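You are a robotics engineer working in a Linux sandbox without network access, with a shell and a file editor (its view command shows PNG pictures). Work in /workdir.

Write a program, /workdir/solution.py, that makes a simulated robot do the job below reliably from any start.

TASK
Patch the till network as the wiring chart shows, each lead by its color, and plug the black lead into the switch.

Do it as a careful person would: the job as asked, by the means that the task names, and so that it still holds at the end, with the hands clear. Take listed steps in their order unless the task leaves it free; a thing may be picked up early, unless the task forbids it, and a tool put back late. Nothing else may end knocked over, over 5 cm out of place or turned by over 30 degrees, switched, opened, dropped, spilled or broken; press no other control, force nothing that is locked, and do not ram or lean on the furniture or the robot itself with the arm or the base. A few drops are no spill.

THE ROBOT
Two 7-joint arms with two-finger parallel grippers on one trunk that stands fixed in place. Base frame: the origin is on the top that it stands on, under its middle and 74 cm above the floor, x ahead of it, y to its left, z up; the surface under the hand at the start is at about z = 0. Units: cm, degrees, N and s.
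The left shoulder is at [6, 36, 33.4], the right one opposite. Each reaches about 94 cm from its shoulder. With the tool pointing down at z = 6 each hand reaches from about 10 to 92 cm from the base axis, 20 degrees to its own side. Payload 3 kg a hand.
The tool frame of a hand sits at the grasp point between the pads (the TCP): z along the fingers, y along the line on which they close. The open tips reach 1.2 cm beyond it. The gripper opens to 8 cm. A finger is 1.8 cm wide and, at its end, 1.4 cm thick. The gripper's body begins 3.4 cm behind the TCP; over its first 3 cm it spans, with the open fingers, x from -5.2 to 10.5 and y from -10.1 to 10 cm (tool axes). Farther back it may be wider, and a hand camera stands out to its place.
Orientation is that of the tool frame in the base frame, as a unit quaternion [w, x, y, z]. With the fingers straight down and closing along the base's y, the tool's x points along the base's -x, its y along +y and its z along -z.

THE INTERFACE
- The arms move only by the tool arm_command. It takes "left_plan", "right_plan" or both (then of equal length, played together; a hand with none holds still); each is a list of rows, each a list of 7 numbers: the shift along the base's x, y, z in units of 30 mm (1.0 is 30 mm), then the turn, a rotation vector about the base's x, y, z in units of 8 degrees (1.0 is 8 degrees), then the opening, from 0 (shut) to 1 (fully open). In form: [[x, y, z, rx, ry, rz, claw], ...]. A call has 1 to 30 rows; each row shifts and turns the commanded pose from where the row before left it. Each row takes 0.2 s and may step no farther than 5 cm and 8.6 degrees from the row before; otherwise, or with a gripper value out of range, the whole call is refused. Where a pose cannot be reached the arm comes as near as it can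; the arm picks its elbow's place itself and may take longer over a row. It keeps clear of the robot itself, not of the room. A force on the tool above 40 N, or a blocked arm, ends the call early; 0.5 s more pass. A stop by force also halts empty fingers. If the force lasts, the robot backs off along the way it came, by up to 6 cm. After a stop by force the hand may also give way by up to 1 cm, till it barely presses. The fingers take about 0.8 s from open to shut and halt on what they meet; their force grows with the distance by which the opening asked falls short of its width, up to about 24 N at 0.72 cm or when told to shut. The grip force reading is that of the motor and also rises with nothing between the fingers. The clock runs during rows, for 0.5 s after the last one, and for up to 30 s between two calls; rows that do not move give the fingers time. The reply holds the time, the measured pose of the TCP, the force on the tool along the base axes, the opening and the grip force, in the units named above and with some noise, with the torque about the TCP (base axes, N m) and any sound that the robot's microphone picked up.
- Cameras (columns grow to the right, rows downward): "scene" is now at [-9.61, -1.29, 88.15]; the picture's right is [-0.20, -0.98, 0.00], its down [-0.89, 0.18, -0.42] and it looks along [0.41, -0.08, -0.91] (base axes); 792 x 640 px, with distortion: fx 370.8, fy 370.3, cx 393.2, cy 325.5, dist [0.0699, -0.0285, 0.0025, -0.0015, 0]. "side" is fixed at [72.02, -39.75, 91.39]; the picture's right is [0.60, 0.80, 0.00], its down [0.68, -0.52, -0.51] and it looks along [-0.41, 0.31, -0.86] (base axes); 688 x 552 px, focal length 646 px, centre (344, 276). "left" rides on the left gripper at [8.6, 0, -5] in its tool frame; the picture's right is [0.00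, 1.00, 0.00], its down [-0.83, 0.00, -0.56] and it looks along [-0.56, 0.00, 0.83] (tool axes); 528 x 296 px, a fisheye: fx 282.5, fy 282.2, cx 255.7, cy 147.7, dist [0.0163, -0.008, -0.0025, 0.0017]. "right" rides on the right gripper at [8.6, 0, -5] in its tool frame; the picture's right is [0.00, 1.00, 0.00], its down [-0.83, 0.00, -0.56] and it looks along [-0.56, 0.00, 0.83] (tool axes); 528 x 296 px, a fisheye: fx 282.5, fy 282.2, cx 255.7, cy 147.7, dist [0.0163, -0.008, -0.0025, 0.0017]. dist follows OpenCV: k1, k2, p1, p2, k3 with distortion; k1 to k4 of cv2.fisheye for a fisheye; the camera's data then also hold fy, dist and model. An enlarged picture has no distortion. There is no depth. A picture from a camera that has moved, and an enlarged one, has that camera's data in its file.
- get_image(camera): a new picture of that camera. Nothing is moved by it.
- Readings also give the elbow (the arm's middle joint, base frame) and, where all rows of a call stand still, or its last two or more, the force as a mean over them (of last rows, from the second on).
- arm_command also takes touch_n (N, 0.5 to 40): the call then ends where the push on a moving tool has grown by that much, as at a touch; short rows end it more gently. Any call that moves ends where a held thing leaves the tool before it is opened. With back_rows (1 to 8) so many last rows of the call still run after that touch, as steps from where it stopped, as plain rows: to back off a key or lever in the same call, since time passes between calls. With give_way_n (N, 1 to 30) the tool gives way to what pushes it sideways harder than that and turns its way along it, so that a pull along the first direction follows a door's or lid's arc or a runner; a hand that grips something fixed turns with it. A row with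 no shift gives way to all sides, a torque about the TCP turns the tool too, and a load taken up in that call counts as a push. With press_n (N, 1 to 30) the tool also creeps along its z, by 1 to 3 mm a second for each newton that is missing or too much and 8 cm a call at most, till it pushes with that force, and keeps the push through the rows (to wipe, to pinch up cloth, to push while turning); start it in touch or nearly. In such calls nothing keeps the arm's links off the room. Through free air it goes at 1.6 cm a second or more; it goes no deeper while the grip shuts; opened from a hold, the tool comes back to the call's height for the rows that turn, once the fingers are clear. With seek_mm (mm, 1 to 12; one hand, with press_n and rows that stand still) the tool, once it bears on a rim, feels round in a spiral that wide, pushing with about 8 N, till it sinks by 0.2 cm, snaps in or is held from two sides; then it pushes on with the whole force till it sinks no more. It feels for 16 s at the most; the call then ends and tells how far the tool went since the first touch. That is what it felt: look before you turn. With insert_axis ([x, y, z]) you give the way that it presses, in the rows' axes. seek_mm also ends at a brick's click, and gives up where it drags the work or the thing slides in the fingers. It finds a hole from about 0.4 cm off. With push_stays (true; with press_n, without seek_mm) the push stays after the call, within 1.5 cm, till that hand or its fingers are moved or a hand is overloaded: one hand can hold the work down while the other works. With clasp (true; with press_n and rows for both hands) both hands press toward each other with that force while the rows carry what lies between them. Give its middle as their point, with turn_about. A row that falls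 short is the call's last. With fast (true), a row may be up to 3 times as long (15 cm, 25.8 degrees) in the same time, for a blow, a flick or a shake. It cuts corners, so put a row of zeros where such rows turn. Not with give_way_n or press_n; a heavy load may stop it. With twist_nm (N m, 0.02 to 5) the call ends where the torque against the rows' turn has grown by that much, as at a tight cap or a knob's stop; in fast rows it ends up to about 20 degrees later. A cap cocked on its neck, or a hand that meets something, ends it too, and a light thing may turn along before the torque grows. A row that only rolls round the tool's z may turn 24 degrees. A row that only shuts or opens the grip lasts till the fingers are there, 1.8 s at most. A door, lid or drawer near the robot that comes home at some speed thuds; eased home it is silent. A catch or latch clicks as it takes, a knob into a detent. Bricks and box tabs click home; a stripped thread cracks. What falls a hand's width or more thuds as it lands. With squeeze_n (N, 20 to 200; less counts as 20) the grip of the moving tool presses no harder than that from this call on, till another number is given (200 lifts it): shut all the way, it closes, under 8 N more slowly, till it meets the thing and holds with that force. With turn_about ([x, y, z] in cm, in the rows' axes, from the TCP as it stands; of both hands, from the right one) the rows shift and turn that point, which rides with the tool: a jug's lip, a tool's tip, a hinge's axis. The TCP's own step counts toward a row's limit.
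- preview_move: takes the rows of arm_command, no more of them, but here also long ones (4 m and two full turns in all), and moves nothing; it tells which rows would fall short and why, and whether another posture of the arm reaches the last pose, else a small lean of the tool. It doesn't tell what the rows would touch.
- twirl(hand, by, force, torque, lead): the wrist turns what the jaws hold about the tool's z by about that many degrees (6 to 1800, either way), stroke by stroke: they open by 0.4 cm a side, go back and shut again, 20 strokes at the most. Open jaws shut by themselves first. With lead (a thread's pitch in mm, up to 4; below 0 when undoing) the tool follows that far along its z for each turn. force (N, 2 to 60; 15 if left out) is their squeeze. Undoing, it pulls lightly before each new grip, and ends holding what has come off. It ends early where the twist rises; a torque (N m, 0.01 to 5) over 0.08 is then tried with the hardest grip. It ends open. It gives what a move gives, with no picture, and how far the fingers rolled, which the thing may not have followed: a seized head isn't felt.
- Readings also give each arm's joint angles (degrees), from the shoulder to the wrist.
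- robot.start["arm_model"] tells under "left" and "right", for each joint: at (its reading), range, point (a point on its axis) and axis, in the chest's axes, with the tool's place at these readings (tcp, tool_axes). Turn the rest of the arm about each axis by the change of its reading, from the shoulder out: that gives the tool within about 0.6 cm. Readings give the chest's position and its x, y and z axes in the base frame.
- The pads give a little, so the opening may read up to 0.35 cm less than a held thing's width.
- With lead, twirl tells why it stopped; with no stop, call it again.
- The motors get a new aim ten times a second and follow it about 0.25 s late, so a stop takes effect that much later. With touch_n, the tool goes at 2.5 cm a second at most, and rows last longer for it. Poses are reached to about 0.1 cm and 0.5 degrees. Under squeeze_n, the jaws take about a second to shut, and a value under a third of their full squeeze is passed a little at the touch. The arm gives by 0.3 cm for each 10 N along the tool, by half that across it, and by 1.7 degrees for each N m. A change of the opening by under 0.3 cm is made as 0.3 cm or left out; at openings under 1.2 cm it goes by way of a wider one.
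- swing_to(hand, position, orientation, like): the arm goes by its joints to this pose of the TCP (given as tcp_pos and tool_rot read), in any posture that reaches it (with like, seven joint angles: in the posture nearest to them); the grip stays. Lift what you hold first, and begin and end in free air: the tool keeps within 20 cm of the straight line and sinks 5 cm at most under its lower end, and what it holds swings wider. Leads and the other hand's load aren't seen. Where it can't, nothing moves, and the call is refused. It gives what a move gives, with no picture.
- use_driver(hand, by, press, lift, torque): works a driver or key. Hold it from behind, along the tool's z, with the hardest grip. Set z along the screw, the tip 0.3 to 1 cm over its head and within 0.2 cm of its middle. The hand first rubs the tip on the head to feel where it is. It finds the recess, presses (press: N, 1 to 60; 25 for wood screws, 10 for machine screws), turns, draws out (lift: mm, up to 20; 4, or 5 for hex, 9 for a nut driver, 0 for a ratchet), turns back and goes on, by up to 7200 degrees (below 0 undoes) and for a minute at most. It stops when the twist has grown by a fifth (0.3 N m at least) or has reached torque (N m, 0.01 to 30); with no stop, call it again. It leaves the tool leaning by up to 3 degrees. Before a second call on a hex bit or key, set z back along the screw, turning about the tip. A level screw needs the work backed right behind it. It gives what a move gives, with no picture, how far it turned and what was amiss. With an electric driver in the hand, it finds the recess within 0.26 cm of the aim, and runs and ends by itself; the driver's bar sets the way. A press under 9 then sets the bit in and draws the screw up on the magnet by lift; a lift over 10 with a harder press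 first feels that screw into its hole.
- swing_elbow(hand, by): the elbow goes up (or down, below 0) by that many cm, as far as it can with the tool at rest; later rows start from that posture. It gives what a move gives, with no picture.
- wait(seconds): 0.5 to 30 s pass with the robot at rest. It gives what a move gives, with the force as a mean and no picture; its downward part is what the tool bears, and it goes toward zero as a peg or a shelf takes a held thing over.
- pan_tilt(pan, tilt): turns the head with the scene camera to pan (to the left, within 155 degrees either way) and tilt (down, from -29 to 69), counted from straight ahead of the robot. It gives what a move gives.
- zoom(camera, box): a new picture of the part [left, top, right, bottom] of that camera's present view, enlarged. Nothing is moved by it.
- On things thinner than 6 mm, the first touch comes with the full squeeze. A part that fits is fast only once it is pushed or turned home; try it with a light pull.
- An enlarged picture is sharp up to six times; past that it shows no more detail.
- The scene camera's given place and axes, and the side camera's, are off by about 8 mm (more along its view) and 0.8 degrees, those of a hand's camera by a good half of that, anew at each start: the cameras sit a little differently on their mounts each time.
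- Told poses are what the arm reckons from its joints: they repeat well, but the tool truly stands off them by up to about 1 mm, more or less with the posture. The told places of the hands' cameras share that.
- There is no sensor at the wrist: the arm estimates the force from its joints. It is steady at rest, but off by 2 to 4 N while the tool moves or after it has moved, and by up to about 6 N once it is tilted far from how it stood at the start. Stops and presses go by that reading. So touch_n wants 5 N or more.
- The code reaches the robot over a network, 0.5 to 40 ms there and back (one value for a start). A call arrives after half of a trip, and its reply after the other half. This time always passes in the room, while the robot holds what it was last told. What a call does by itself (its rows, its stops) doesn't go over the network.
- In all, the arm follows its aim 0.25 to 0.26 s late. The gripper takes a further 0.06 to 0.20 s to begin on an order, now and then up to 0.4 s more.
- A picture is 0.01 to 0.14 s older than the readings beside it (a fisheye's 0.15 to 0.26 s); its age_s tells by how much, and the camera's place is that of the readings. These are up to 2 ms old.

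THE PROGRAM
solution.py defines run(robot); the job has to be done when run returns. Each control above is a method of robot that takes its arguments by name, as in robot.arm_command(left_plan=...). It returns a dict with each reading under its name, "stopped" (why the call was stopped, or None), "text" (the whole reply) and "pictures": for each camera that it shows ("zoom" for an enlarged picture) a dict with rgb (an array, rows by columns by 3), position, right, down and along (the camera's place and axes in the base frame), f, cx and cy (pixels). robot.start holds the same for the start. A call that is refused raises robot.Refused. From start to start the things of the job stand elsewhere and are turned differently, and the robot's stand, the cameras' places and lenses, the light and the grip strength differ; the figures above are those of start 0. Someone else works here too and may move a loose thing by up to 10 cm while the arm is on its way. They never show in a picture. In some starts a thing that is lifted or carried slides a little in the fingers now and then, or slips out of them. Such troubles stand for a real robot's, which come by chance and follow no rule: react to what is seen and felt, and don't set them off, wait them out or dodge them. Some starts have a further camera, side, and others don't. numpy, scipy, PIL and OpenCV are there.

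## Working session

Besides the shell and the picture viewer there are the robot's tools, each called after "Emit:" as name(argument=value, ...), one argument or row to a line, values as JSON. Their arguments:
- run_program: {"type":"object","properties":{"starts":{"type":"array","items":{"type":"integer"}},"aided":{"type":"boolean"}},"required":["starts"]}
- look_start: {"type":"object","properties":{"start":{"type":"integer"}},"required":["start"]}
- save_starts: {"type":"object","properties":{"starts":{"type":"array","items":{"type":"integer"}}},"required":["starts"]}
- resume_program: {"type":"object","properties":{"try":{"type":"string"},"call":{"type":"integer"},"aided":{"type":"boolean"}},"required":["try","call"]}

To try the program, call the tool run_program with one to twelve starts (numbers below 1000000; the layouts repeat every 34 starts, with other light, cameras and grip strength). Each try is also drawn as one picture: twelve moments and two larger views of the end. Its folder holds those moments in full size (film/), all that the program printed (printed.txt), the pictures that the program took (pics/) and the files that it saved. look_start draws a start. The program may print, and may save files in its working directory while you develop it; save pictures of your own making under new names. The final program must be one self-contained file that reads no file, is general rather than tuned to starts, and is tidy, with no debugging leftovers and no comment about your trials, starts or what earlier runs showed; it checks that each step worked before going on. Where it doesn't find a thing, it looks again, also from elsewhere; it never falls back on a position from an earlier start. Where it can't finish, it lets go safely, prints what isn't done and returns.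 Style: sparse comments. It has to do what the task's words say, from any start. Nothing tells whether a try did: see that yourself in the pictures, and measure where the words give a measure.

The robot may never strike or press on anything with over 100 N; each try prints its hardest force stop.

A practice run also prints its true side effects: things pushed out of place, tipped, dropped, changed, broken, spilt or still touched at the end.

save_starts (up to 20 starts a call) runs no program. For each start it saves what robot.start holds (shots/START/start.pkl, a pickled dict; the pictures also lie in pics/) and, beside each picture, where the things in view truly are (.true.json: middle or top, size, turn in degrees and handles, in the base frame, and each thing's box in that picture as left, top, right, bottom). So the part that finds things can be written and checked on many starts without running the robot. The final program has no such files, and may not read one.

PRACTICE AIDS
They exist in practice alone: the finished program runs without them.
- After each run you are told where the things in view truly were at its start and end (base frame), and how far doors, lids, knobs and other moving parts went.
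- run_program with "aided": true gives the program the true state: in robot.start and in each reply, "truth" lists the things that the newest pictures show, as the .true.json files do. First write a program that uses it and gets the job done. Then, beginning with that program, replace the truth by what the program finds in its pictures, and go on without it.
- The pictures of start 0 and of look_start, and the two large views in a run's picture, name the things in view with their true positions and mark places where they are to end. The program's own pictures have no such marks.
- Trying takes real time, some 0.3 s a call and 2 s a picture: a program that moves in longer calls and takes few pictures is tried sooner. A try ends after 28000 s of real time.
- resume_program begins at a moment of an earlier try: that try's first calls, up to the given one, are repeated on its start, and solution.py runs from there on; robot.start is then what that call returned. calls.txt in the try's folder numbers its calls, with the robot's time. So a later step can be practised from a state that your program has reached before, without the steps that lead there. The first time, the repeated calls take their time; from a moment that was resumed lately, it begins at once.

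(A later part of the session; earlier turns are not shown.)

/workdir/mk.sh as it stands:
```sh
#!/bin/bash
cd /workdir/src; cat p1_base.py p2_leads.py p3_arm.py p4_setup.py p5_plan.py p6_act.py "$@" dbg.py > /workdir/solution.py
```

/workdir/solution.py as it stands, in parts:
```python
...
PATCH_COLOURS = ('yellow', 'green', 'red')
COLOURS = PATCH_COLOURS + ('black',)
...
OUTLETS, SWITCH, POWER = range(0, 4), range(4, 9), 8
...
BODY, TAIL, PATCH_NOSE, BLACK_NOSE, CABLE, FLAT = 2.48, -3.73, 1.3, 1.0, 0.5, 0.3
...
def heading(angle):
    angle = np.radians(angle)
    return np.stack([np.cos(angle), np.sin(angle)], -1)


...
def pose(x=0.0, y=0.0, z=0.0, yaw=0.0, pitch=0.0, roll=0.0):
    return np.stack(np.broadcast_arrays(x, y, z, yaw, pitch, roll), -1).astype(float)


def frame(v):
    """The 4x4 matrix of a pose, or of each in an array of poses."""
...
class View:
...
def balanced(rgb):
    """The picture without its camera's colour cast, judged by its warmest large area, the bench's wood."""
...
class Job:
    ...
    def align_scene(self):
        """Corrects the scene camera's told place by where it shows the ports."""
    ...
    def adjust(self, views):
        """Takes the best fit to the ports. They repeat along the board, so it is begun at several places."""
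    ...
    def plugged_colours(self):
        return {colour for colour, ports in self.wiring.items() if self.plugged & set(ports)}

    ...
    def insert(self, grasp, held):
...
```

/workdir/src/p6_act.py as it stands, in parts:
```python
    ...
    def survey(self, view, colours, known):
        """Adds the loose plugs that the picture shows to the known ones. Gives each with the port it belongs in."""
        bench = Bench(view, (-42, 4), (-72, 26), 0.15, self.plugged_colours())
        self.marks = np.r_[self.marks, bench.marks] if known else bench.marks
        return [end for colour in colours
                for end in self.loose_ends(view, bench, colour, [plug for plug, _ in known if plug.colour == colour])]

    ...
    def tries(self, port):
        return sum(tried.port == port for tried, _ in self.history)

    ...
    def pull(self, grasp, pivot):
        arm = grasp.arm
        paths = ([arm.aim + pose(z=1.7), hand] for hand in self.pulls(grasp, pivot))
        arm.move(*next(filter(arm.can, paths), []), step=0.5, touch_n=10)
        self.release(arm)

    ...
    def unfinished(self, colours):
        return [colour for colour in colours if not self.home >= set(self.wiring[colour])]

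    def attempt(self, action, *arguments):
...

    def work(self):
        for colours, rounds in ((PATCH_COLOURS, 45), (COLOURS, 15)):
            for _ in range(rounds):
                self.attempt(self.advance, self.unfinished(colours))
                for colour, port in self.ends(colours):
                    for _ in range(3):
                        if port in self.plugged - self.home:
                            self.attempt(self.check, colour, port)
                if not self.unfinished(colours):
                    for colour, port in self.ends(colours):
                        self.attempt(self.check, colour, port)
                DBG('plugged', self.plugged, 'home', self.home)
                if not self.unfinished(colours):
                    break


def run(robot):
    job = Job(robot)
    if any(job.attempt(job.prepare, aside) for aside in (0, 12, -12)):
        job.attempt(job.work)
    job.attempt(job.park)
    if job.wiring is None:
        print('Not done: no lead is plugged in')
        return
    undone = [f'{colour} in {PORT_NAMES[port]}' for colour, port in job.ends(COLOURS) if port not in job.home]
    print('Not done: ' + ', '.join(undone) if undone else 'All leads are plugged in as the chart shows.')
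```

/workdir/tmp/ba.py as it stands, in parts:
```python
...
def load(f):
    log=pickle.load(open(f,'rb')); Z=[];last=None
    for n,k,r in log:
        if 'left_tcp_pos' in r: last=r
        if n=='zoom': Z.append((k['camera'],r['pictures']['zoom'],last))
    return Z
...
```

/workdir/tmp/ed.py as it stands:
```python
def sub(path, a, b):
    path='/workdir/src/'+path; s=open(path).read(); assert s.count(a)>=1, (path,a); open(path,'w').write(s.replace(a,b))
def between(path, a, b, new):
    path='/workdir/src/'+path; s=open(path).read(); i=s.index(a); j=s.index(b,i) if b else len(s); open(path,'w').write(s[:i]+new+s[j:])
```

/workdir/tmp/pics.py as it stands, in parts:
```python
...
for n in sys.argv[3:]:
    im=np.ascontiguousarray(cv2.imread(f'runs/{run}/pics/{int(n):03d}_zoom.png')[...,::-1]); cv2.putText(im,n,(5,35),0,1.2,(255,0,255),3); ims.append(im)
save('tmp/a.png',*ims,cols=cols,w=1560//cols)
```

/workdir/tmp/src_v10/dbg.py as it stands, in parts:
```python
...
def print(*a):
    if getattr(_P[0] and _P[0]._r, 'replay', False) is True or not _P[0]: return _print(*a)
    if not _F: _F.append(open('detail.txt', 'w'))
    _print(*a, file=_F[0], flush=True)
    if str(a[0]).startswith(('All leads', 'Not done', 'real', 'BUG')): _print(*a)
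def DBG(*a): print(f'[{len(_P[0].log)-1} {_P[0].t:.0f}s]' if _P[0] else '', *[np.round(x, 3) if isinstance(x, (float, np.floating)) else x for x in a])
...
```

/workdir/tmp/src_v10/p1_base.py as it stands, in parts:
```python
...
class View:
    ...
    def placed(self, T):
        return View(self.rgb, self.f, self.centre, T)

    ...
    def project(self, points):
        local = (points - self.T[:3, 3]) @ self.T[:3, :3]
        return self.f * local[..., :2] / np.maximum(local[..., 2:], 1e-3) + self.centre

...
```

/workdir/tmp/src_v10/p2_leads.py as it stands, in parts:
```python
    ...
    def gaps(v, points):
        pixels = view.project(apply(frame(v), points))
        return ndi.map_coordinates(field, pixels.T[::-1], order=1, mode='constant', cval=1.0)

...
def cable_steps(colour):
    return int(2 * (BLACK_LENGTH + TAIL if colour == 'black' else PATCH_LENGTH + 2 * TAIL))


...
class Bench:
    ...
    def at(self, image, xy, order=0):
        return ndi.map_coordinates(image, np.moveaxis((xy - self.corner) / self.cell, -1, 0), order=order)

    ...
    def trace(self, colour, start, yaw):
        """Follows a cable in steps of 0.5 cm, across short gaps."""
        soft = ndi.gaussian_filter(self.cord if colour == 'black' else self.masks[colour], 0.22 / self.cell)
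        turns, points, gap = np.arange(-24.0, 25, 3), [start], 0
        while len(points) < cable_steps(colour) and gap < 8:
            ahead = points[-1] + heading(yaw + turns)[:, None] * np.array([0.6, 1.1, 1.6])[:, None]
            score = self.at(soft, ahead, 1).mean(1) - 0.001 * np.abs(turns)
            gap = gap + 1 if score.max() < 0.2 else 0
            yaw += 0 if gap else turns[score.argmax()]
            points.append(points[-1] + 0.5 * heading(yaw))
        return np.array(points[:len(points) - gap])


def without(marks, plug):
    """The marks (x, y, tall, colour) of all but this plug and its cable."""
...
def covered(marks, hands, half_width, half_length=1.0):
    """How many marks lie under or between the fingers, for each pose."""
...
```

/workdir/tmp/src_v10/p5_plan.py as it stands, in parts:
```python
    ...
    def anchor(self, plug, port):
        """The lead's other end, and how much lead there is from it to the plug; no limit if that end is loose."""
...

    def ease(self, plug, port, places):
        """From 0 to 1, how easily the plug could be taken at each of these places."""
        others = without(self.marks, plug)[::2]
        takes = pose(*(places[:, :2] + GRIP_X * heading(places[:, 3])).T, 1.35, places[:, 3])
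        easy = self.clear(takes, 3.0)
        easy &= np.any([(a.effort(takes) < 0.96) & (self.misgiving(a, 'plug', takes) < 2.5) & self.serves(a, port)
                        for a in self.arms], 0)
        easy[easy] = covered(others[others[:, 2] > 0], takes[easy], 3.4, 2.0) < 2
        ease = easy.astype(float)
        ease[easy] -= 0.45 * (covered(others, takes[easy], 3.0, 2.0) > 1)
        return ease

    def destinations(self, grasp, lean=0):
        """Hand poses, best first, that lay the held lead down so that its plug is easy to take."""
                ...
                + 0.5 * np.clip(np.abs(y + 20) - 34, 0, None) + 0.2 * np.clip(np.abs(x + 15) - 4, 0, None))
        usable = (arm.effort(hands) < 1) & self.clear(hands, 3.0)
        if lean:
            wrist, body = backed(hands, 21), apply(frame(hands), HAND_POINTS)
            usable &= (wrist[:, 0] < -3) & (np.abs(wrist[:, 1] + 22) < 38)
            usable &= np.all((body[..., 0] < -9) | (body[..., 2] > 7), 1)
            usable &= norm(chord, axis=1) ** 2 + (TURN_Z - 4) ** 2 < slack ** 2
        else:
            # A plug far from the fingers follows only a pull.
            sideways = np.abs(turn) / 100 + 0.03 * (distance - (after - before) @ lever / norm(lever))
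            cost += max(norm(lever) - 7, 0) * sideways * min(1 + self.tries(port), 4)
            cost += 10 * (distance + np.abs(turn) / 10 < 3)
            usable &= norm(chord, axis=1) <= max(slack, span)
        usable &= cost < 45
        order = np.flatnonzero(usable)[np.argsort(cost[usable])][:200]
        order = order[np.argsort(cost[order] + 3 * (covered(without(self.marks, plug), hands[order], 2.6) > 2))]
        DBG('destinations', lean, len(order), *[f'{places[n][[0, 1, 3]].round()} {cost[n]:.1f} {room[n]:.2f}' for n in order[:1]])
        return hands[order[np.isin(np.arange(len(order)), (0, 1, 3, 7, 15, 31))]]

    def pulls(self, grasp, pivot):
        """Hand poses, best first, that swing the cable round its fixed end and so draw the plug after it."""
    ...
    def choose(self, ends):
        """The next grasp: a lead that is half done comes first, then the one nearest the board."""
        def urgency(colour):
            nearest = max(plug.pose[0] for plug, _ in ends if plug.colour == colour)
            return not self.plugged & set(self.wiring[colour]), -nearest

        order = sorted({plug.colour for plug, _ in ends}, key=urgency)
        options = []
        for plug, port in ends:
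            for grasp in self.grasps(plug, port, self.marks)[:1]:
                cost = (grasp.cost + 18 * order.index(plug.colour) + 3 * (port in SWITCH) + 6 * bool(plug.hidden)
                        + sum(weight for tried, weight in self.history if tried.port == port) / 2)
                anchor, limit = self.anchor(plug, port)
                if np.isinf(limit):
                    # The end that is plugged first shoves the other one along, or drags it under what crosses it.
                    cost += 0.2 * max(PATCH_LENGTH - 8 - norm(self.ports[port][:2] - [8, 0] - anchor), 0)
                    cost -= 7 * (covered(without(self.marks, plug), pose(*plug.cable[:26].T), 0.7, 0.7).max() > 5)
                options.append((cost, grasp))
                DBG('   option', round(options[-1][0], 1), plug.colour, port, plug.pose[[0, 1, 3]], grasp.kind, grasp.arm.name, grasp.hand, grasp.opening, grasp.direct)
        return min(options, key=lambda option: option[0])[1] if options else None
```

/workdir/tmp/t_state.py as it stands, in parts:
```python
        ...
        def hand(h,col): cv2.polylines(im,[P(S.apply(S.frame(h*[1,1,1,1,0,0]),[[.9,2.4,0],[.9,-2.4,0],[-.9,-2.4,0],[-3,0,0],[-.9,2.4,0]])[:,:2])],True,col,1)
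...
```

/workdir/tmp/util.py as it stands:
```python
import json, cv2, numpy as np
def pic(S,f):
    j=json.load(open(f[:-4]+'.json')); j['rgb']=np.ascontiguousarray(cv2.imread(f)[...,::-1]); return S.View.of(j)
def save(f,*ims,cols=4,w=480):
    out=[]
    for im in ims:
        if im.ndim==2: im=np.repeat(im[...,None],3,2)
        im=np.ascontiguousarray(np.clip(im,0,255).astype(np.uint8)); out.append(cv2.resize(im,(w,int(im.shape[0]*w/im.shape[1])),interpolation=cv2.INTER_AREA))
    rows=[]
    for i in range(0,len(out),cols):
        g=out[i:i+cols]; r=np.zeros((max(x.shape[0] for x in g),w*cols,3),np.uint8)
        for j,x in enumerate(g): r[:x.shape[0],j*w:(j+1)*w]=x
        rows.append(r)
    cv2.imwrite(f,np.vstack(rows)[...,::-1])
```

View /workdir/tmp/a.png

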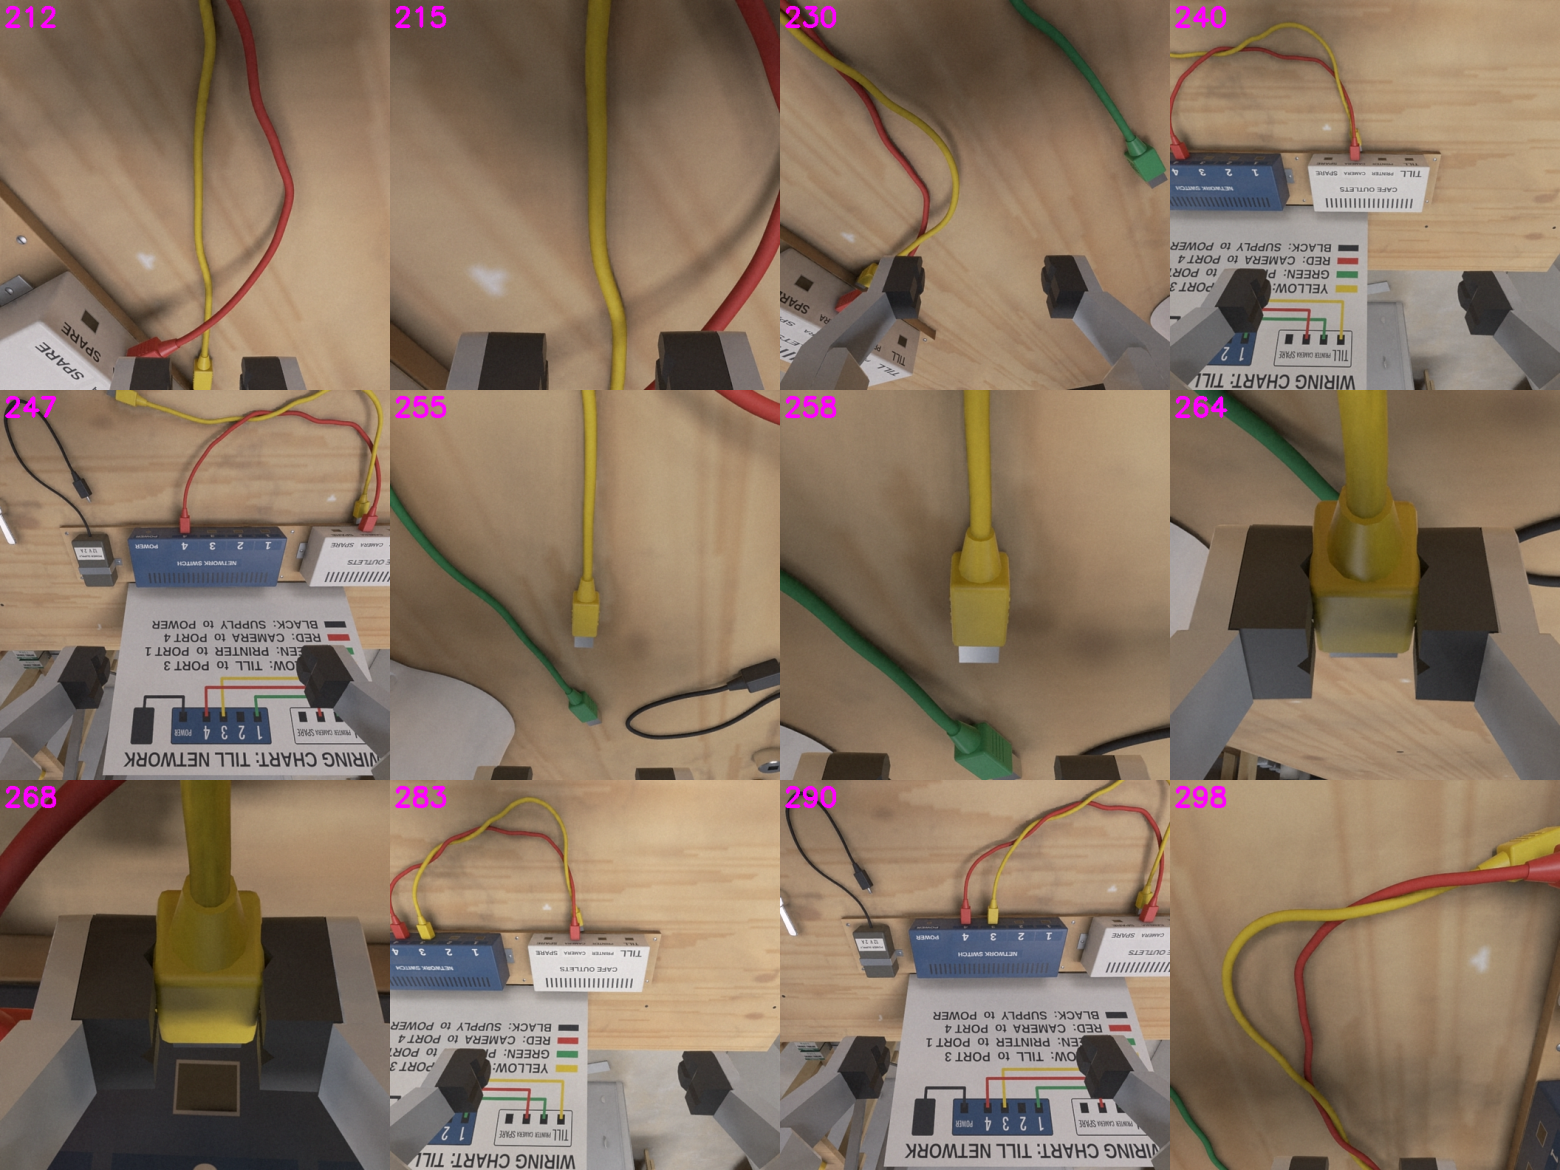

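```bash
cd /workdir && ./mk.sh && cp solution.py tmp/dev.py && cp tmp/final_v1.py solution.py && cat > tmp/nolog.py <<'EOF'
"""job(RUN): the calibrated job of a run that has pictures but no log"""
import sys,glob,json,pickle,os; sys.path.insert(0,'tmp')
from util import *
def raw(f):
    j=json.load(open(f[:-4]+'.json')); j['rgb']=np.ascontiguousarray(cv2.imread(f)[...,::-1]); return j
def job(S,run,board,split,last):
    L=pickle.load(open('runs/036_start56/log.pkl','rb'))
    class R:
        start=L[0][2]; Refused=KeyError
        def zoom(s,**k): return {'pictures':{'zoom':raw(s.f)}}
    r=R(); j=S.Job(r); j.board=S.pose(*board); j.scene_fix=np.linalg.inv(S.frame(j.board)); j.scene=pic(S,f'runs/{run}/pics/008_scene.png')
    views=[]
    for f in sorted(glob.glob(f'runs/{run}/pics/0??_zoom.png')):
        n=int(f.split('/')[-1][:3]); v=pic(S,f)
        if n<last and v.T[2,3]<25: views.append((j.arms[split(n)],v))
    j.adjust(views); j.scene_fix=np.linalg.inv(S.frame(j.board)); r.f=f'runs/{run}/pics/{last:03d}_zoom.png'; j.align_scene()
    j.wiring={'yellow':[0,6],'green':[1,4],'red':[2,7],'black':[8]}
    return j
EOF
sed -n '1,56p' runs/038_start1037/calls.txt | awk '{printf "%s:%s ", $1, substr($4,1,5)}'; echo; python3 -c "
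import json,glob
for f in sorted(glob.glob('runs/038_start1037/pics/0[0-5]?_zoom.json')):
    j=json.load(open(f)); print(f[-13:], j.get('camera'), [round(x) for x in j['position']])
print(j.keys())"; ls runs/038_start1037/pics/*_zoom.png | sed 's/.*\///; s/_zoom.png//' | sort -n | tail -3
```

```text
1:arm_c 2:arm_c 3:swing 4:swing 5:swing 6:pan_t 7:get_i 8:zoom 9:zoom 10:swing 11:previ 12:arm_c 13:zoom 14:arm_c 15:swing 16:previ 17:arm_c 18:arm_c 19:zoom 20:arm_c 21:zoom 22:arm_c 23:zoom 24:arm_c 25:zoom 26:arm_c 27:swing 28:swing 29:swing 30:swing 31:previ 32:arm_c 33:arm_c 34:zoom 35:arm_c 36:zoom 37:arm_c 38:zoom 39:arm_c 40:zoom 41:arm_c 42:swing 43:swing 44:zoom 45:zoom 46:swing 47:swing 48:previ 49:arm_c 50:zoom 51:previ 52:arm_c 53:zoom 54:previ 55:arm_c 56:arm_c 
009_zoom.json None [-9, 0, 88]
010_zoom.json None [-9, 0, 88]
014_zoom.json None [31, -17, 35]
022_zoom.json None [25, -13, 17]
024_zoom.json None [26, -2, 15]
026_zoom.json None [26, -24, 15]
029_zoom.json None [26, 11, 18]
040_zoom.json None [26, 11, 17]
043_zoom.json None [27, 21, 15]
045_zoom.json None [27, 0, 15]
048_zoom.json None [27, -14, 18]
053_zoom.json None [-9, 0, 88]
054_zoom.json None [-9, 0, 88]
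dict_keys(['position', 'right', 'down', 'along', 'f', 'cx', 'cy', 'age_s'])
1639
1652
1658
```

```bash
cd /workdir && cat > tmp/t1037.py <<'EOF'
import sys; sys.path.insert(0,'tmp')
from nolog import *
import dev as S
run='038_start1037'
j=job(S,run,(39.56,17.1,0,0),lambda n:int(n<35),53)
pickle.dump(dict(board=j.board,ports=j.ports,fix=j.scene_fix,mounts=[a.mount for a in j.arms]),open('tmp/s1037.pkl','wb'))
ims=[]
for n,pl in ((207,{2,7}),(278,{2,7,6}),(499,{2,7,6,1})):
    j.plugged=pl; v=pic(S,f'runs/{run}/pics/{n:03d}_zoom.png'); v=v.placed(j.scene_fix@v.T)
    ends=j.survey(v,['yellow'],[]); im=v.rgb.copy()
    for p,port in ends:
        print(n,port,p.pose.round(),len(p.cable),p.hidden)
        for q in v.project(p.line): cv2.circle(im,tuple(map(int,q)),1,(255,0,255),-1)
    g=j.choose(ends); cv2.circle(im,tuple(map(int,v.project(g.hand[:3]))),6,(0,0,255),2)
    if g.kind=='cable':
        a,l=j.anchor(g.plug,g.port); print('beyond',g.beyond,l)
        h=(j.pulls(g,a+[3,0]) if g.beyond>l/2 else j.destinations(g))[0]; print(h.round()); cv2.circle(im,tuple(map(int,v.project(h[:3]))),6,(0,255,255),2)
    h,w=im.shape[:2]; ims.append(im[int(.22*h):int(.7*h),int(.2*w):int(.8*w)])
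save('tmp/a.png',*ims,cols=3,w=520)
EOF
python3 tmp/t1037.py
```

```text
 adjust 33 32 [39.36 17.12  0.09] [0.05 0.   0.6 ] [-0.26  0.67  0.21]
207 0 [-2. -2.  1. 55.  0.  0.] 84 0
207 6 [-17. -47.   1. -86.   0.   0.] 84 0
    option 1.6 yellow 0 [-2.31 -2.01 54.61] cable right [ -9.92 -15.1    1.26  60.61   0.     0.  ] 2.0 False
    option 12.0 yellow 6 [-17.2  -46.91 -86.21] cable left [-17.73 -35.7    1.26 -94.46   0.     0.  ] 2.0 False
beyond 15.23 inf
 destinations 0 200 [-11.  -2.  55.] 4.1 0.89
[-19. -15.   1.  61.   0.   0.]
278 0 [-36.  -5.   1. 134.   0.   0.] 84 56
    option 18.4 yellow 0 [-36.17  -5.43 134.4 ] cable left [ -8.07 -32.65   1.26 -26.25   0.     0.  ] 2.0 False
beyond 39.23 39.5
 pulls [[ -6.06 -36.07   2.96  15.75   0.     0.  ]]
[ -6. -36.   3.  16.   0.   0.]
499 0 [-36.  -5.   1. 134.   0.   0.] 84 56
    option 18.4 yellow 0 [-36.23  -5.45 134.4 ] cable left [ -8.1  -32.62   1.26 -24.     0.     0.  ] 2.0 False
beyond 39.23 39.5
 pulls [[ -6.09 -36.08   2.96  18.     0.     0.  ]]
[ -6. -36.   3.  18.   0.   0.]
```

View /workdir/tmp/a.png

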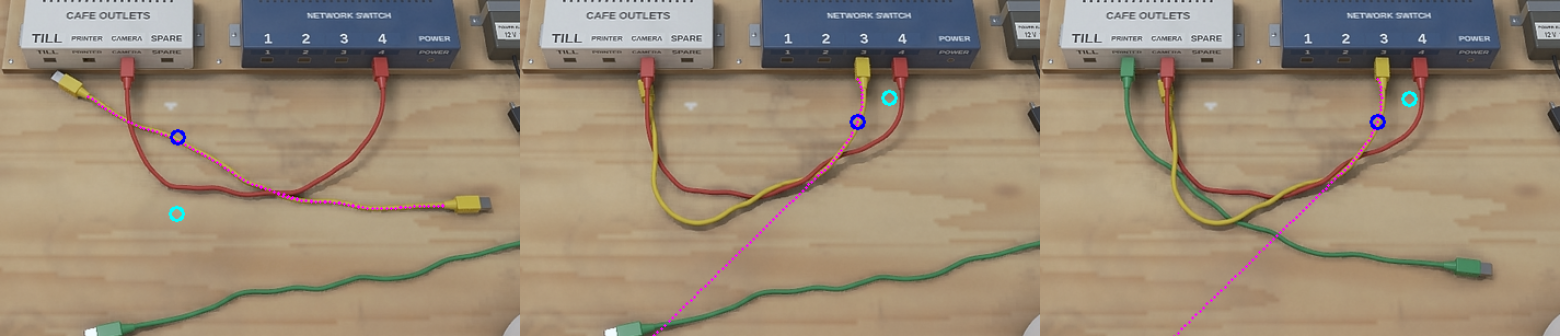

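```bash
cd /workdir && cp -r src tmp/src_v11 && cp tmp/dev.py tmp/dev_old.py && cat > tmp/e42.py <<'EOF'
import sys; sys.path.insert(0,'tmp')
from ed import *
sub('p2_leads.py', '''        """Follows a cable in steps of 0.5 cm, across short gaps."""
        soft = ndi.gaussian_filter(self.cord if colour == 'black' else self.masks[colour], 0.22 / self.cell)
        turns, points, gap = np.arange(-24.0, 25, 3), [start], 0
        while len(points) < cable_steps(colour) and gap < 8:
            ahead = points[-1] + heading(yaw + turns)[:, None] * np.array([0.6, 1.1, 1.6])[:, None]
            score = self.at(soft, ahead, 1).mean(1) - 0.001 * np.abs(turns)
            gap = gap + 1 if score.max() < 0.2 else 0
            yaw += 0 if gap else turns[score.argmax()]
            points.append(points[-1] + 0.5 * heading(yaw))
        return np.array(points[:len(points) - gap])
''', '''        """Follows a cable in steps of 0.5 cm, across short gaps and along under other leads."""
        own = self.cord if colour == 'black' else self.masks[colour]
        cover = np.max([self.masks[c] for c in PATCH_COLOURS if c != colour], 0)
        own, cover = (ndi.gaussian_filter(mask, 0.22 / self.cell) for mask in (own, cover))
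        turns, points = np.arange(-24.0, 25, 3), [start]

        def best_turn(mask, point, yaw):
            ahead = point + heading(yaw + turns)[:, None] * np.array([0.6, 1.1, 1.6])[:, None]
            score = self.at(mask, ahead, 1).mean(1) - 0.001 * np.abs(turns)
            return turns[score.argmax()] if score.max() >= 0.2 else None

        def onward(point, yaw, guide, steps):
            """The steps up to where the cable shows next, and its bearing there."""
            path = []
            for _ in range(steps):
                turn = best_turn(own, point, yaw)
                yaw += (best_turn(guide, point, yaw) or 0) if turn is None else turn
                point = point + 0.5 * heading(yaw)
                path.append(point)
                if turn is not None:
                    return path, yaw
            return None

        while len(points) < cable_steps(colour):
            found = onward(points[-1], yaw, own, 8) or len(points) > 6 and onward(points[-1], yaw, cover, 20)
            if not found:
                break
            points, yaw = points + found[0], found[1]
        return np.array(points[:cable_steps(colour)])
''')
sub('p5_plan.py', '''            # A plug far from the fingers follows only a pull.
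''', '''            # A plug far from the fingers follows only a pull, and is wound round a lead that crosses its own.
''')
sub('p5_plan.py', '''min(1 + self.tries(port), 4)
''', '''(8 if crossed else min(1 + self.tries(port), 4))
''')
sub('p5_plan.py', '''            sideways = np.abs(turn) / 100''', '''            crossed = self.crossed(plug, grasp.pinch + 1)
            sideways = np.abs(turn) / 100''')
sub('p5_plan.py', "cost -= 7 * (covered(without(self.marks, plug), pose(*plug.cable[:26].T), 0.7, 0.7).max() > 5)", "cost -= 7 * self.crossed(plug, 26)")
sub('p5_plan.py', '''    def ease(self, plug, port, places):''', '''    def crossed(self, plug, steps):
        """Whether another lead meets the plug's cable within so many steps."""
        return covered(without(self.marks, plug), pose(*plug.cable[:steps].T), 0.7, 0.7).max() > 5

    def ease(self, plug, port, places):''')
between('p6_act.py', "    def work(self):", "def run(robot):", '''    def work(self):
        for _ in range(80):
            colours = COLOURS if self.plugged & {POWER} or not self.unfinished(PATCH_COLOURS) else PATCH_COLOURS
            self.attempt(self.advance, self.unfinished(colours))
            for colour, port in self.ends(colours):
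                for _ in range(3):
                    if port in self.plugged - self.home:
                        self.attempt(self.check, colour, port)
            if not self.unfinished(colours):
                for colour, port in self.ends(colours):
                    self.attempt(self.check, colour, port)
            DBG('plugged', self.plugged, 'home', self.home)
            if not self.unfinished(COLOURS):
                return


''')
EOF
python3 tmp/e42.py && grep -n -A3 "^def run" src/p6_act.py && ./mk.sh && cp solution.py tmp/dev.py && cp tmp/final_v1.py solution.py && python3 tmp/t1037.py; ls tmp/lib | wc -l; sed -n 1,25p tmp/t_state.py
```

```text
399:def run(robot):
400-    job = Job(robot)
401-    if any(job.attempt(job.prepare, aside) for aside in (0, 12, -12)):
402-        job.attempt(job.work)
 adjust 33 32 [39.36 17.12  0.09] [0.05 0.   0.6 ] [-0.26  0.67  0.21]
207 0 [-2. -2.  1. 55.  0.  0.] 84 0
207 6 [-17. -47.   1. -86.   0.   0.] 84 0
    option 1.6 yellow 0 [-2.31 -2.01 54.61] cable right [ -9.92 -15.1    1.26  60.61   0.     0.  ] 2.0 False
    option 12.0 yellow 6 [-17.2  -46.91 -86.21] cable left [-17.73 -35.7    1.26 -94.46   0.     0.  ] 2.0 False
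beyond 15.23 inf
 destinations 0 200 [-11.  -4.  55.] 10.2 0.80
[-19. -17.   1.  61.   0.   0.]
278 0 [ -4. -10.   1.   7.   0.   0.] 85 1
    option 14.2 yellow 0 [-3.65 -9.6   7.2 ] cable left [-11.32 -10.47   1.26   0.75   0.     0.  ] 2.0 False
beyond 7.73 39.5
 destinations 0 200 [ -5. -16.   7.] 4.8 1.00
[-13. -17.   1.   1.   0.   0.]
499 0 [ -4. -10.   1.   7.   0.   0.] 85 1
    option 33.7 yellow 0 [-3.66 -9.58  7.2 ] cable left [-10.33 -10.43   1.26   3.75   0.     0.  ] 2.0 False
beyond 6.73 39.5
 destinations 0 200 [ -7. -16.   7.] 3.7 1.00
[-14. -17.   1.   4.   0.   0.]
84
"""t_state.py RUN/CALL ... : draws traces and the chosen grasp with the current solution"""
from st import *
from util import *
import time
ims=[]
for a in sys.argv[1:]:
    run,c=a.split('/'); pics,out=pickle.load(open(f'tmp/lib/{run}.pkl','rb')); c=min((s['call'] for s in out),key=lambda x:abs(x-int(c)))
    for s,j,v in states(run,[c]):
        print('==',run,c); t=time.time()
        ends=j.survey(v,[c for c in S.COLOURS if set(j.wiring[c])-j.plugged],[]); g=j.choose(ends); im=v.rgb.copy()
        P=lambda xy:np.round(v.project(np.c_[xy,np.full(len(xy),0.6)])).astype(np.int32)
        for p,port in ends:
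            cv2.polylines(im,[P(p.cable)],False,(255,0,255),1); cv2.circle(im,tuple(map(int,P(p.pose[None,:2])[0])),4,(255,255,255),1)
        def hand(h,col): cv2.polylines(im,[P(S.apply(S.frame(h*[1,1,1,1,0,0]),[[.9,2.4,0],[.9,-2.4,0],[-.9,-2.4,0],[-3,0,0],[-.9,2.4,0]])[:,:2])],True,col,1)
        if g:
            hand(g.hand,(0,0,255))
            if g.kind!='slide' and not g.direct:
                anchor,limit=j.anchor(g.plug,g.port)
                d=j.pulls(g,anchor+[3,0]) if g.kind=='cable' and g.beyond>limit/2 else j.destinations(g,66*(g.kind=='turn'))
                if len(d): hand(d[0],(0,255,255))
        print('time',round(time.time()-t,1))
        b=P(np.array([[3,18],[3,-72],[-35,18],[-35,-72]])); x0,y0=np.maximum(b.min(0),0); x1,y1=b.max(0); im=im[y0:y1,x0:x1].copy()
        cv2.putText(im,f'{run[9:]}/{c}',(5,20),0,0.7,(255,255,255),2); ims.append(im)
save('tmp/a.png',*ims,cols=2 if len(ims)<=6 else 3,w=780 if len(ims)<=6 else 520)
```

View /workdir/tmp/a.png

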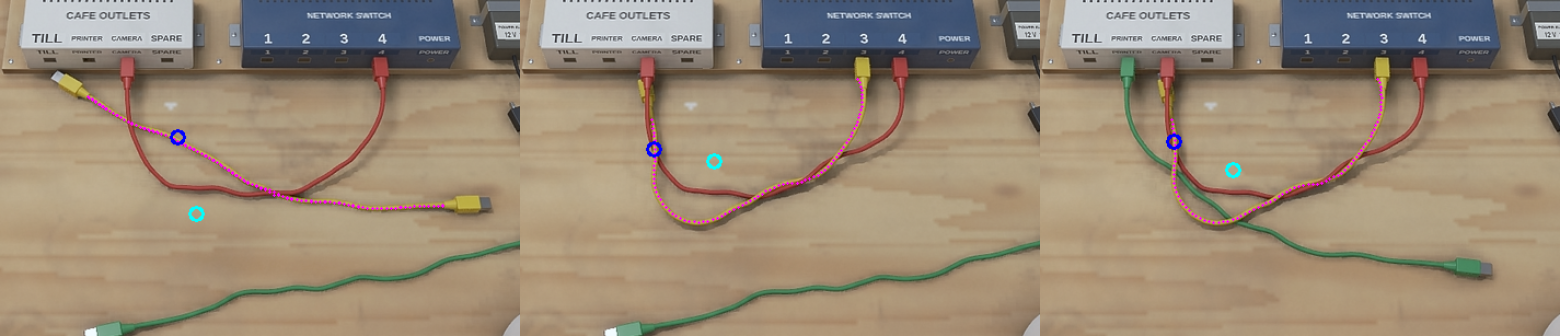

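```bash
cd /workdir && cat > tmp/e43.py <<'EOF'
import sys; sys.path.insert(0,'tmp')
from ed import *
between('p5_plan.py', "            # A plug far from the fingers follows only a pull, and", "            cost += 10 * (distance + np.abs(turn) / 10 < 3)", '''            # A plug far from the fingers follows only a pull, and one under a fixed lead would wind round it.
            drawn, pinned = (after - before) @ lever / norm(lever), self.pinned(plug, grasp.pinch)
            sideways = np.abs(turn) / 100 + 0.03 * (distance - drawn)
            cost += max(norm(lever) - 7, 0) * sideways * min(1 + self.tries(port) + pinned, 4)
            cost += 2 * np.clip(pinned - drawn, 0, pinned)
''')
between('p5_plan.py', "    def crossed(self, plug, steps):", "    def ease(self, plug, port, places):", '''    def pinned(self, plug, steps):
        """How far the plug has to be drawn to come out from under the plugged leads on so much of its cable."""
        colours, spots = np.array(COLOURS)[self.marks[:, 3].astype(int)], pose(*plug.cable[:steps].T)
        own, fixed = (covered(self.marks[np.isin(colours, list(group))], spots, 0.25, 0.25)
                      for group in ({plug.colour}, self.plugged_colours() - {plug.colour}))
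        under = np.flatnonzero(fixed > own)
        return 0.5 * under[-1] - TAIL + 4.5 if len(under) else 0

''')
sub('p5_plan.py', "cost -= 7 * self.crossed(plug, 26)", "cost -= 7 * (covered(without(self.marks, plug), pose(*plug.cable[:26].T), 0.7, 0.7).max() > 5)")
EOF
python3 tmp/e43.py && ./mk.sh && cp solution.py tmp/dev.py && python3 tmp/t1037.py | grep -v option | cut -c1-90; cat tmp/st.py | head -20
```

```text
 adjust 33 32 [39.36 17.12  0.09] [0.05 0.   0.6 ] [-0.26  0.67  0.21]
207 0 [-2. -2.  1. 55.  0.  0.] 84 0
207 6 [-17. -47.   1. -86.   0.   0.] 84 0
beyond 15.23 inf
 destinations 0 200 [-15.  -8.  55.] 16.7 0.85
[-23. -21.   1.  61.   0.   0.]
278 0 [ -4. -10.   1.   7.   0.   0.] 85 1
beyond 7.73 39.5
 destinations 0 200 [ -5. -16.   7.] 4.2 1.00
[-13. -17.   1.   1.   0.   0.]
499 0 [ -4. -10.   1.   7.   0.   0.] 85 1
beyond 6.73 39.5
 destinations 0 200 [ -7. -16.   7.] 3.7 1.00
[-14. -17.   1.   4.   0.   0.]
"""states(run) yields (state, job, view) built with the current solution"""
import sys, pickle, io, contextlib; sys.path.insert(0,'tmp'); sys.path.insert(0,'.')
import numpy as np, solution as S
class R: pass
def states(run, calls=None):
    pics,out=pickle.load(open(f'tmp/lib/{run}.pkl','rb'))
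    for s in out:
        if calls and s['call'] not in calls: continue
        r=R(); r.start=dict(s['start'],pictures=pics); j=S.Job(r)
        j.board,j.ports,j.wiring,j.plugged,j.home=s['board'],s['ports'],s['wiring'],s['plugged'],s['home']; j.doubts.update(s['doubts'])
        yield s,j,S.View(S.balanced(s['view'][0]),*s['view'][1:])
```

```bash
cd /workdir && cat > tmp/e44.py <<'EOF'
import sys; sys.path.insert(0,'tmp')
from ed import *
between('p5_plan.py', "    def pinned(self, plug, steps):", "    def ease(self, plug, port, places):", '''    def pinned(self, plug, steps):
        """How far the plug has to be drawn to come out from under the plugged leads, up to that step of its cable."""
        spots = pose(*np.r_[np.linspace(plug.pose[:2], plug.cable[0], 8), plug.cable[1:steps]].T)
        colours = np.array(COLOURS)[self.marks[:, 3].astype(int)]
        own, fixed = (covered(self.marks[np.isin(colours, list(group))], spots, 0.25, 0.25)
                      for group in ({plug.colour}, self.plugged_colours() - {plug.colour}))
        under = np.flatnonzero(fixed > own)
        return 0.5 * under[-1] + 4.5 if len(under) else 0

''')
EOF
python3 tmp/e44.py && ./mk.sh && cp solution.py tmp/dev.py && python3 tmp/t1037.py | grep -A1 destin | cut -c1-70 | tr '\n' ' '
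cat > tmp/t_cmp.py <<'EOF'
import sys,glob,pickle,io,contextlib; sys.path.insert(0,'tmp')
import numpy as np, dev as N, dev_old as O
class R: pass
res=[]
for f in sorted(glob.glob('tmp/lib/*.pkl'))[int(sys.argv[1])::2][-22:]:
    pics,out=pickle.load(open(f,'rb'))
    for s in out[:16]:
        e=[]
        for S in (O,N):
            r=R(); r.start=dict(s['start'],pictures=pics); j=S.Job(r)
            j.board,j.ports,j.wiring,j.plugged,j.home=s['board'],s['ports'],s['wiring'],s['plugged'],s['home']
            v=S.View(S.balanced(s['view'][0]),*s['view'][1:])
            with contextlib.redirect_stdout(io.StringIO()): e.append(j.survey(v,s['colours'],[]))
        d=[{(p.colour,k):(tuple(p.pose[[0,1,3]].round()),len(p.cable),p.hidden) for p,k in x} for x in e]
        diff={k:(d[0].get(k),d[1].get(k)) for k in {*d[0],*d[1]} if not (k in d[0] and k in d[1] and np.abs(np.subtract(d[0][k][0],d[1][k][0])).max()<3 and d[0][k][1]<=d[1][k][1]+3)}
        longer=sum(k in d[0] and d[1][k][1]>d[0][k][1]+5 for k in d[1])
        res.append((s['run'],s['call'],diff,longer,[(p.colour,k) for p,k in e[1] if j.pinned(p,10)]))
pickle.dump(res,open(f'tmp/cmp{sys.argv[1]}.pkl','wb'))
EOF
(OMP_NUM_THREADS=1 timeout 540 python3 tmp/t_cmp.py 0 & OMP_NUM_THREADS=1 timeout 540 python3 tmp/t_cmp.py 1; wait); python3 -c "
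import pickle
r=pickle.load(open('tmp/cmp0.pkl','rb'))+pickle.load(open('tmp/cmp1.pkl','rb'))
print(); print(len(r),'changed',sum(bool(x[2]) for x in r),'longer',sum(x[3] for x in r),'pinned',sum(bool(x[4]) for x in r))
for x in [x for x in r if x[2]][:12]: print(x[0],x[1],str(x[2]).replace('np.float64','').replace('(','').replace(')','').replace('.0','')[:130])"
```

```text
 destinations 0 200 [-15.  -8.  55.] 16.2 0.85 [-23. -21.   1.  61.   0.   0.] --  destinations 0 200 [-11.  -4.  37.] 5.1 0.93 [-17.  -9.   1.  31.   0.   0.] --  destinations 0 200 [ -7. -16.   7.] 4.4 1.00 [-14. -17.   1.   4.   0.   0.] Traceback (most recent call last):
  File "/workdir/tmp/t_cmp.py", line 6, in <module>
    pics,out=pickle.load(open(f,'rb'))
    ^^^^^^^^
ValueError: too many values to unpack (expected 2)
Traceback (most recent call last):
  File "/workdir/tmp/t_cmp.py", line 6, in <module>
    pics,out=pickle.load(open(f,'rb'))
    ^^^^^^^^
ValueError: too many values to unpack (expected 2)
Traceback (most recent call last):
  File "<string>", line 3, in <module>
    r=pickle.load(open('tmp/cmp0.pkl','rb'))+pickle.load(open('tmp/cmp1.pkl','rb'))
                  ~~~~^^^^^^^^^^^^^^^^^^^^^
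FileNotFoundError: [Errno 2] No such file or directory: 'tmp/cmp0.pkl'
```

```bash
cd /workdir && sed -i "s#tmp/lib/\*.pkl#tmp/lib/0*_start*.pkl#" tmp/t_cmp.py && (OMP_NUM_THREADS=1 timeout 560 python3 tmp/t_cmp.py 0 & OMP_NUM_THREADS=1 timeout 560 python3 tmp/t_cmp.py 1; wait) 2>&1 | tail -5; python3 -c "
import pickle
r=pickle.load(open('tmp/cmp0.pkl','rb'))+pickle.load(open('tmp/cmp1.pkl','rb'))
print(len(r),'changed',sum(bool(x[2]) for x in r),'longer',sum(x[3] for x in r),'pinned',sum(bool(x[4]) for x in r))
for x in [x for x in r if x[2]][:12]: print(x[0],x[1],str(x[2]).replace('np.float64','').replace('(','').replace(')','').replace('.0','')[:130])"
```

```text
287 changed 5 longer 3 pinned 86
017_start8 108 {'yellow', 0: -15, -3, 72, 84, 34, -20, -2, 88, 84, 24}
024_start13 428 {'green', 1: -23, -7, 138, 71, 0, -23, -7, -222, 75, 0}
034_start41 427 {'green', 1: -13, -32, 149, 46, 0, -13, -32, -211, 66, 0}
024_start29 107 {'red', 2: -10, -2, 83, 84, 11, -9, -2, 79, 85, 1}
024_start29 133 {'red', 2: -9, -2, 78, 84, 5, -8, -2, 75, 85, 1}
```

```bash
cd /workdir && cat > tmp/t_pin.py <<'EOF'
import sys,pickle,io,contextlib; sys.path.insert(0,'tmp')
from util import *
import dev as S
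class R: pass
r=[x for x in pickle.load(open('tmp/cmp0.pkl','rb'))+pickle.load(open('tmp/cmp1.pkl','rb')) if x[4]]
ims=[];n=0
for run,call,_,_,pins in r:
    pics,out=pickle.load(open(f'tmp/lib/{run}.pkl','rb')); s=[s for s in out if s['call']==call][0]
    q=R(); q.start=dict(s['start'],pictures=pics); j=S.Job(q)
    j.board,j.ports,j.wiring,j.plugged,j.home=s['board'],s['ports'],s['wiring'],s['plugged'],s['home']
    v=S.View(S.balanced(s['view'][0]),*s['view'][1:])
    with contextlib.redirect_stdout(io.StringIO()):
        g=j.choose(j.survey(v,s['colours'],[]))
        if not g or g.direct or g.kind=='slide' or not j.pinned(g.plug,g.pinch): continue
        n+=1; a=j.destinations(g); p=j.pinned(g.plug,g.pinch); j.pinned=lambda *a:0; b=j.destinations(g)
    im=v.rgb.copy(); P=lambda x:tuple(map(int,v.project(np.r_[x[:2],0.6])))
    for d,c in ((b,(255,255,255)),(a,(0,255,255))):
        if len(d): cv2.arrowedLine(im,P(g.hand),P(d[0]),c,2)
    x,y=P(g.hand); im=cv2.copyMakeBorder(im,150,150,150,150,0)[y+30:y+270,x:x+300].copy(); cv2.putText(im,f'{run[9:]}/{call} {p:.0f}',(3,16),0,0.55,(255,0,255),2); ims.append(im)
print(len(r),n); save('tmp/a.png',*ims[:15],cols=5,w=280)
EOF
OMP_NUM_THREADS=1 python3 tmp/t_pin.py
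```

```text
86 15
```

View /workdir/tmp/a.png

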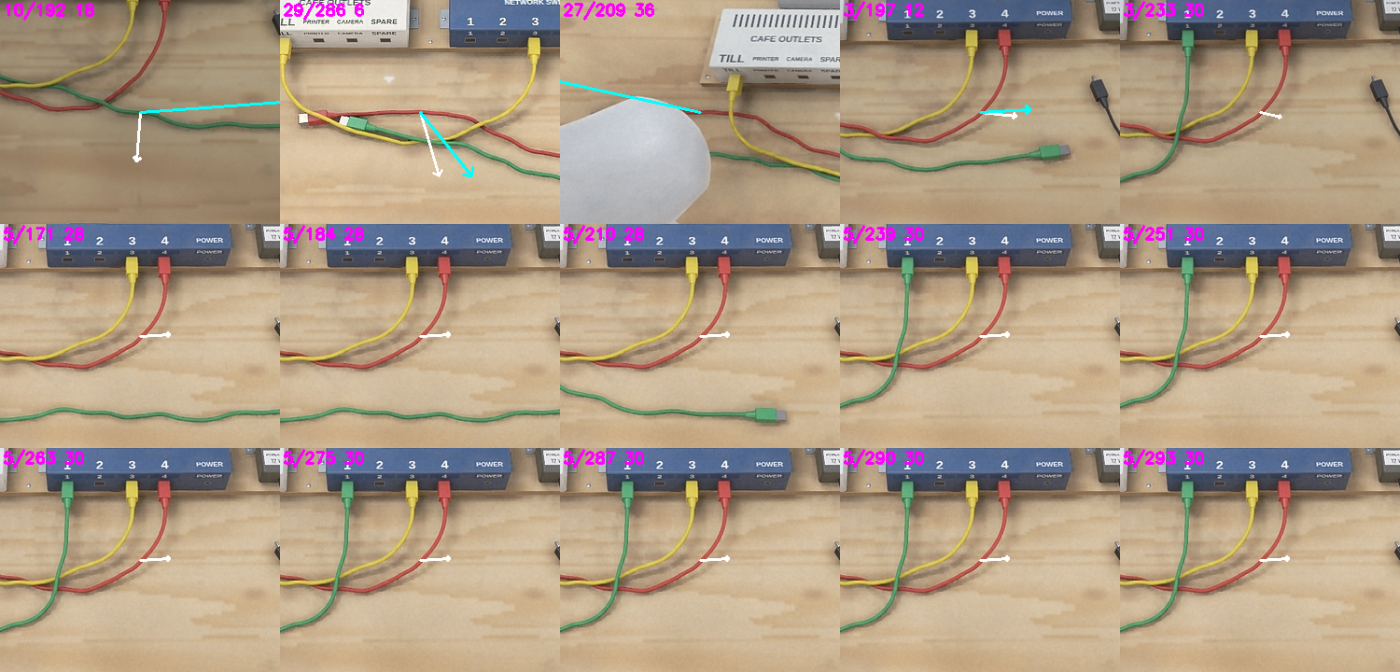

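```bash
cd /workdir && python3 - <<'EOF'
import sys; sys.path.insert(0,'tmp')
from ed import *
sub('p5_plan.py', "cost += 2 * np.clip(pinned - drawn, 0, pinned)", "cost -= 2 * np.clip(drawn, 0, min(pinned, 14))")
EOF
./mk.sh && cp solution.py tmp/dev.py && python3 tmp/t1037.py | grep destin | cut -c1-70
```

```text
 destinations 0 200 [-15.  -8.  55.] -11.8 0.85
 destinations 0 200 [-11.  -4.  37.] -3.9 0.93
 destinations 0 200 [ -7. -16.   7.] -4.6 1.00
```

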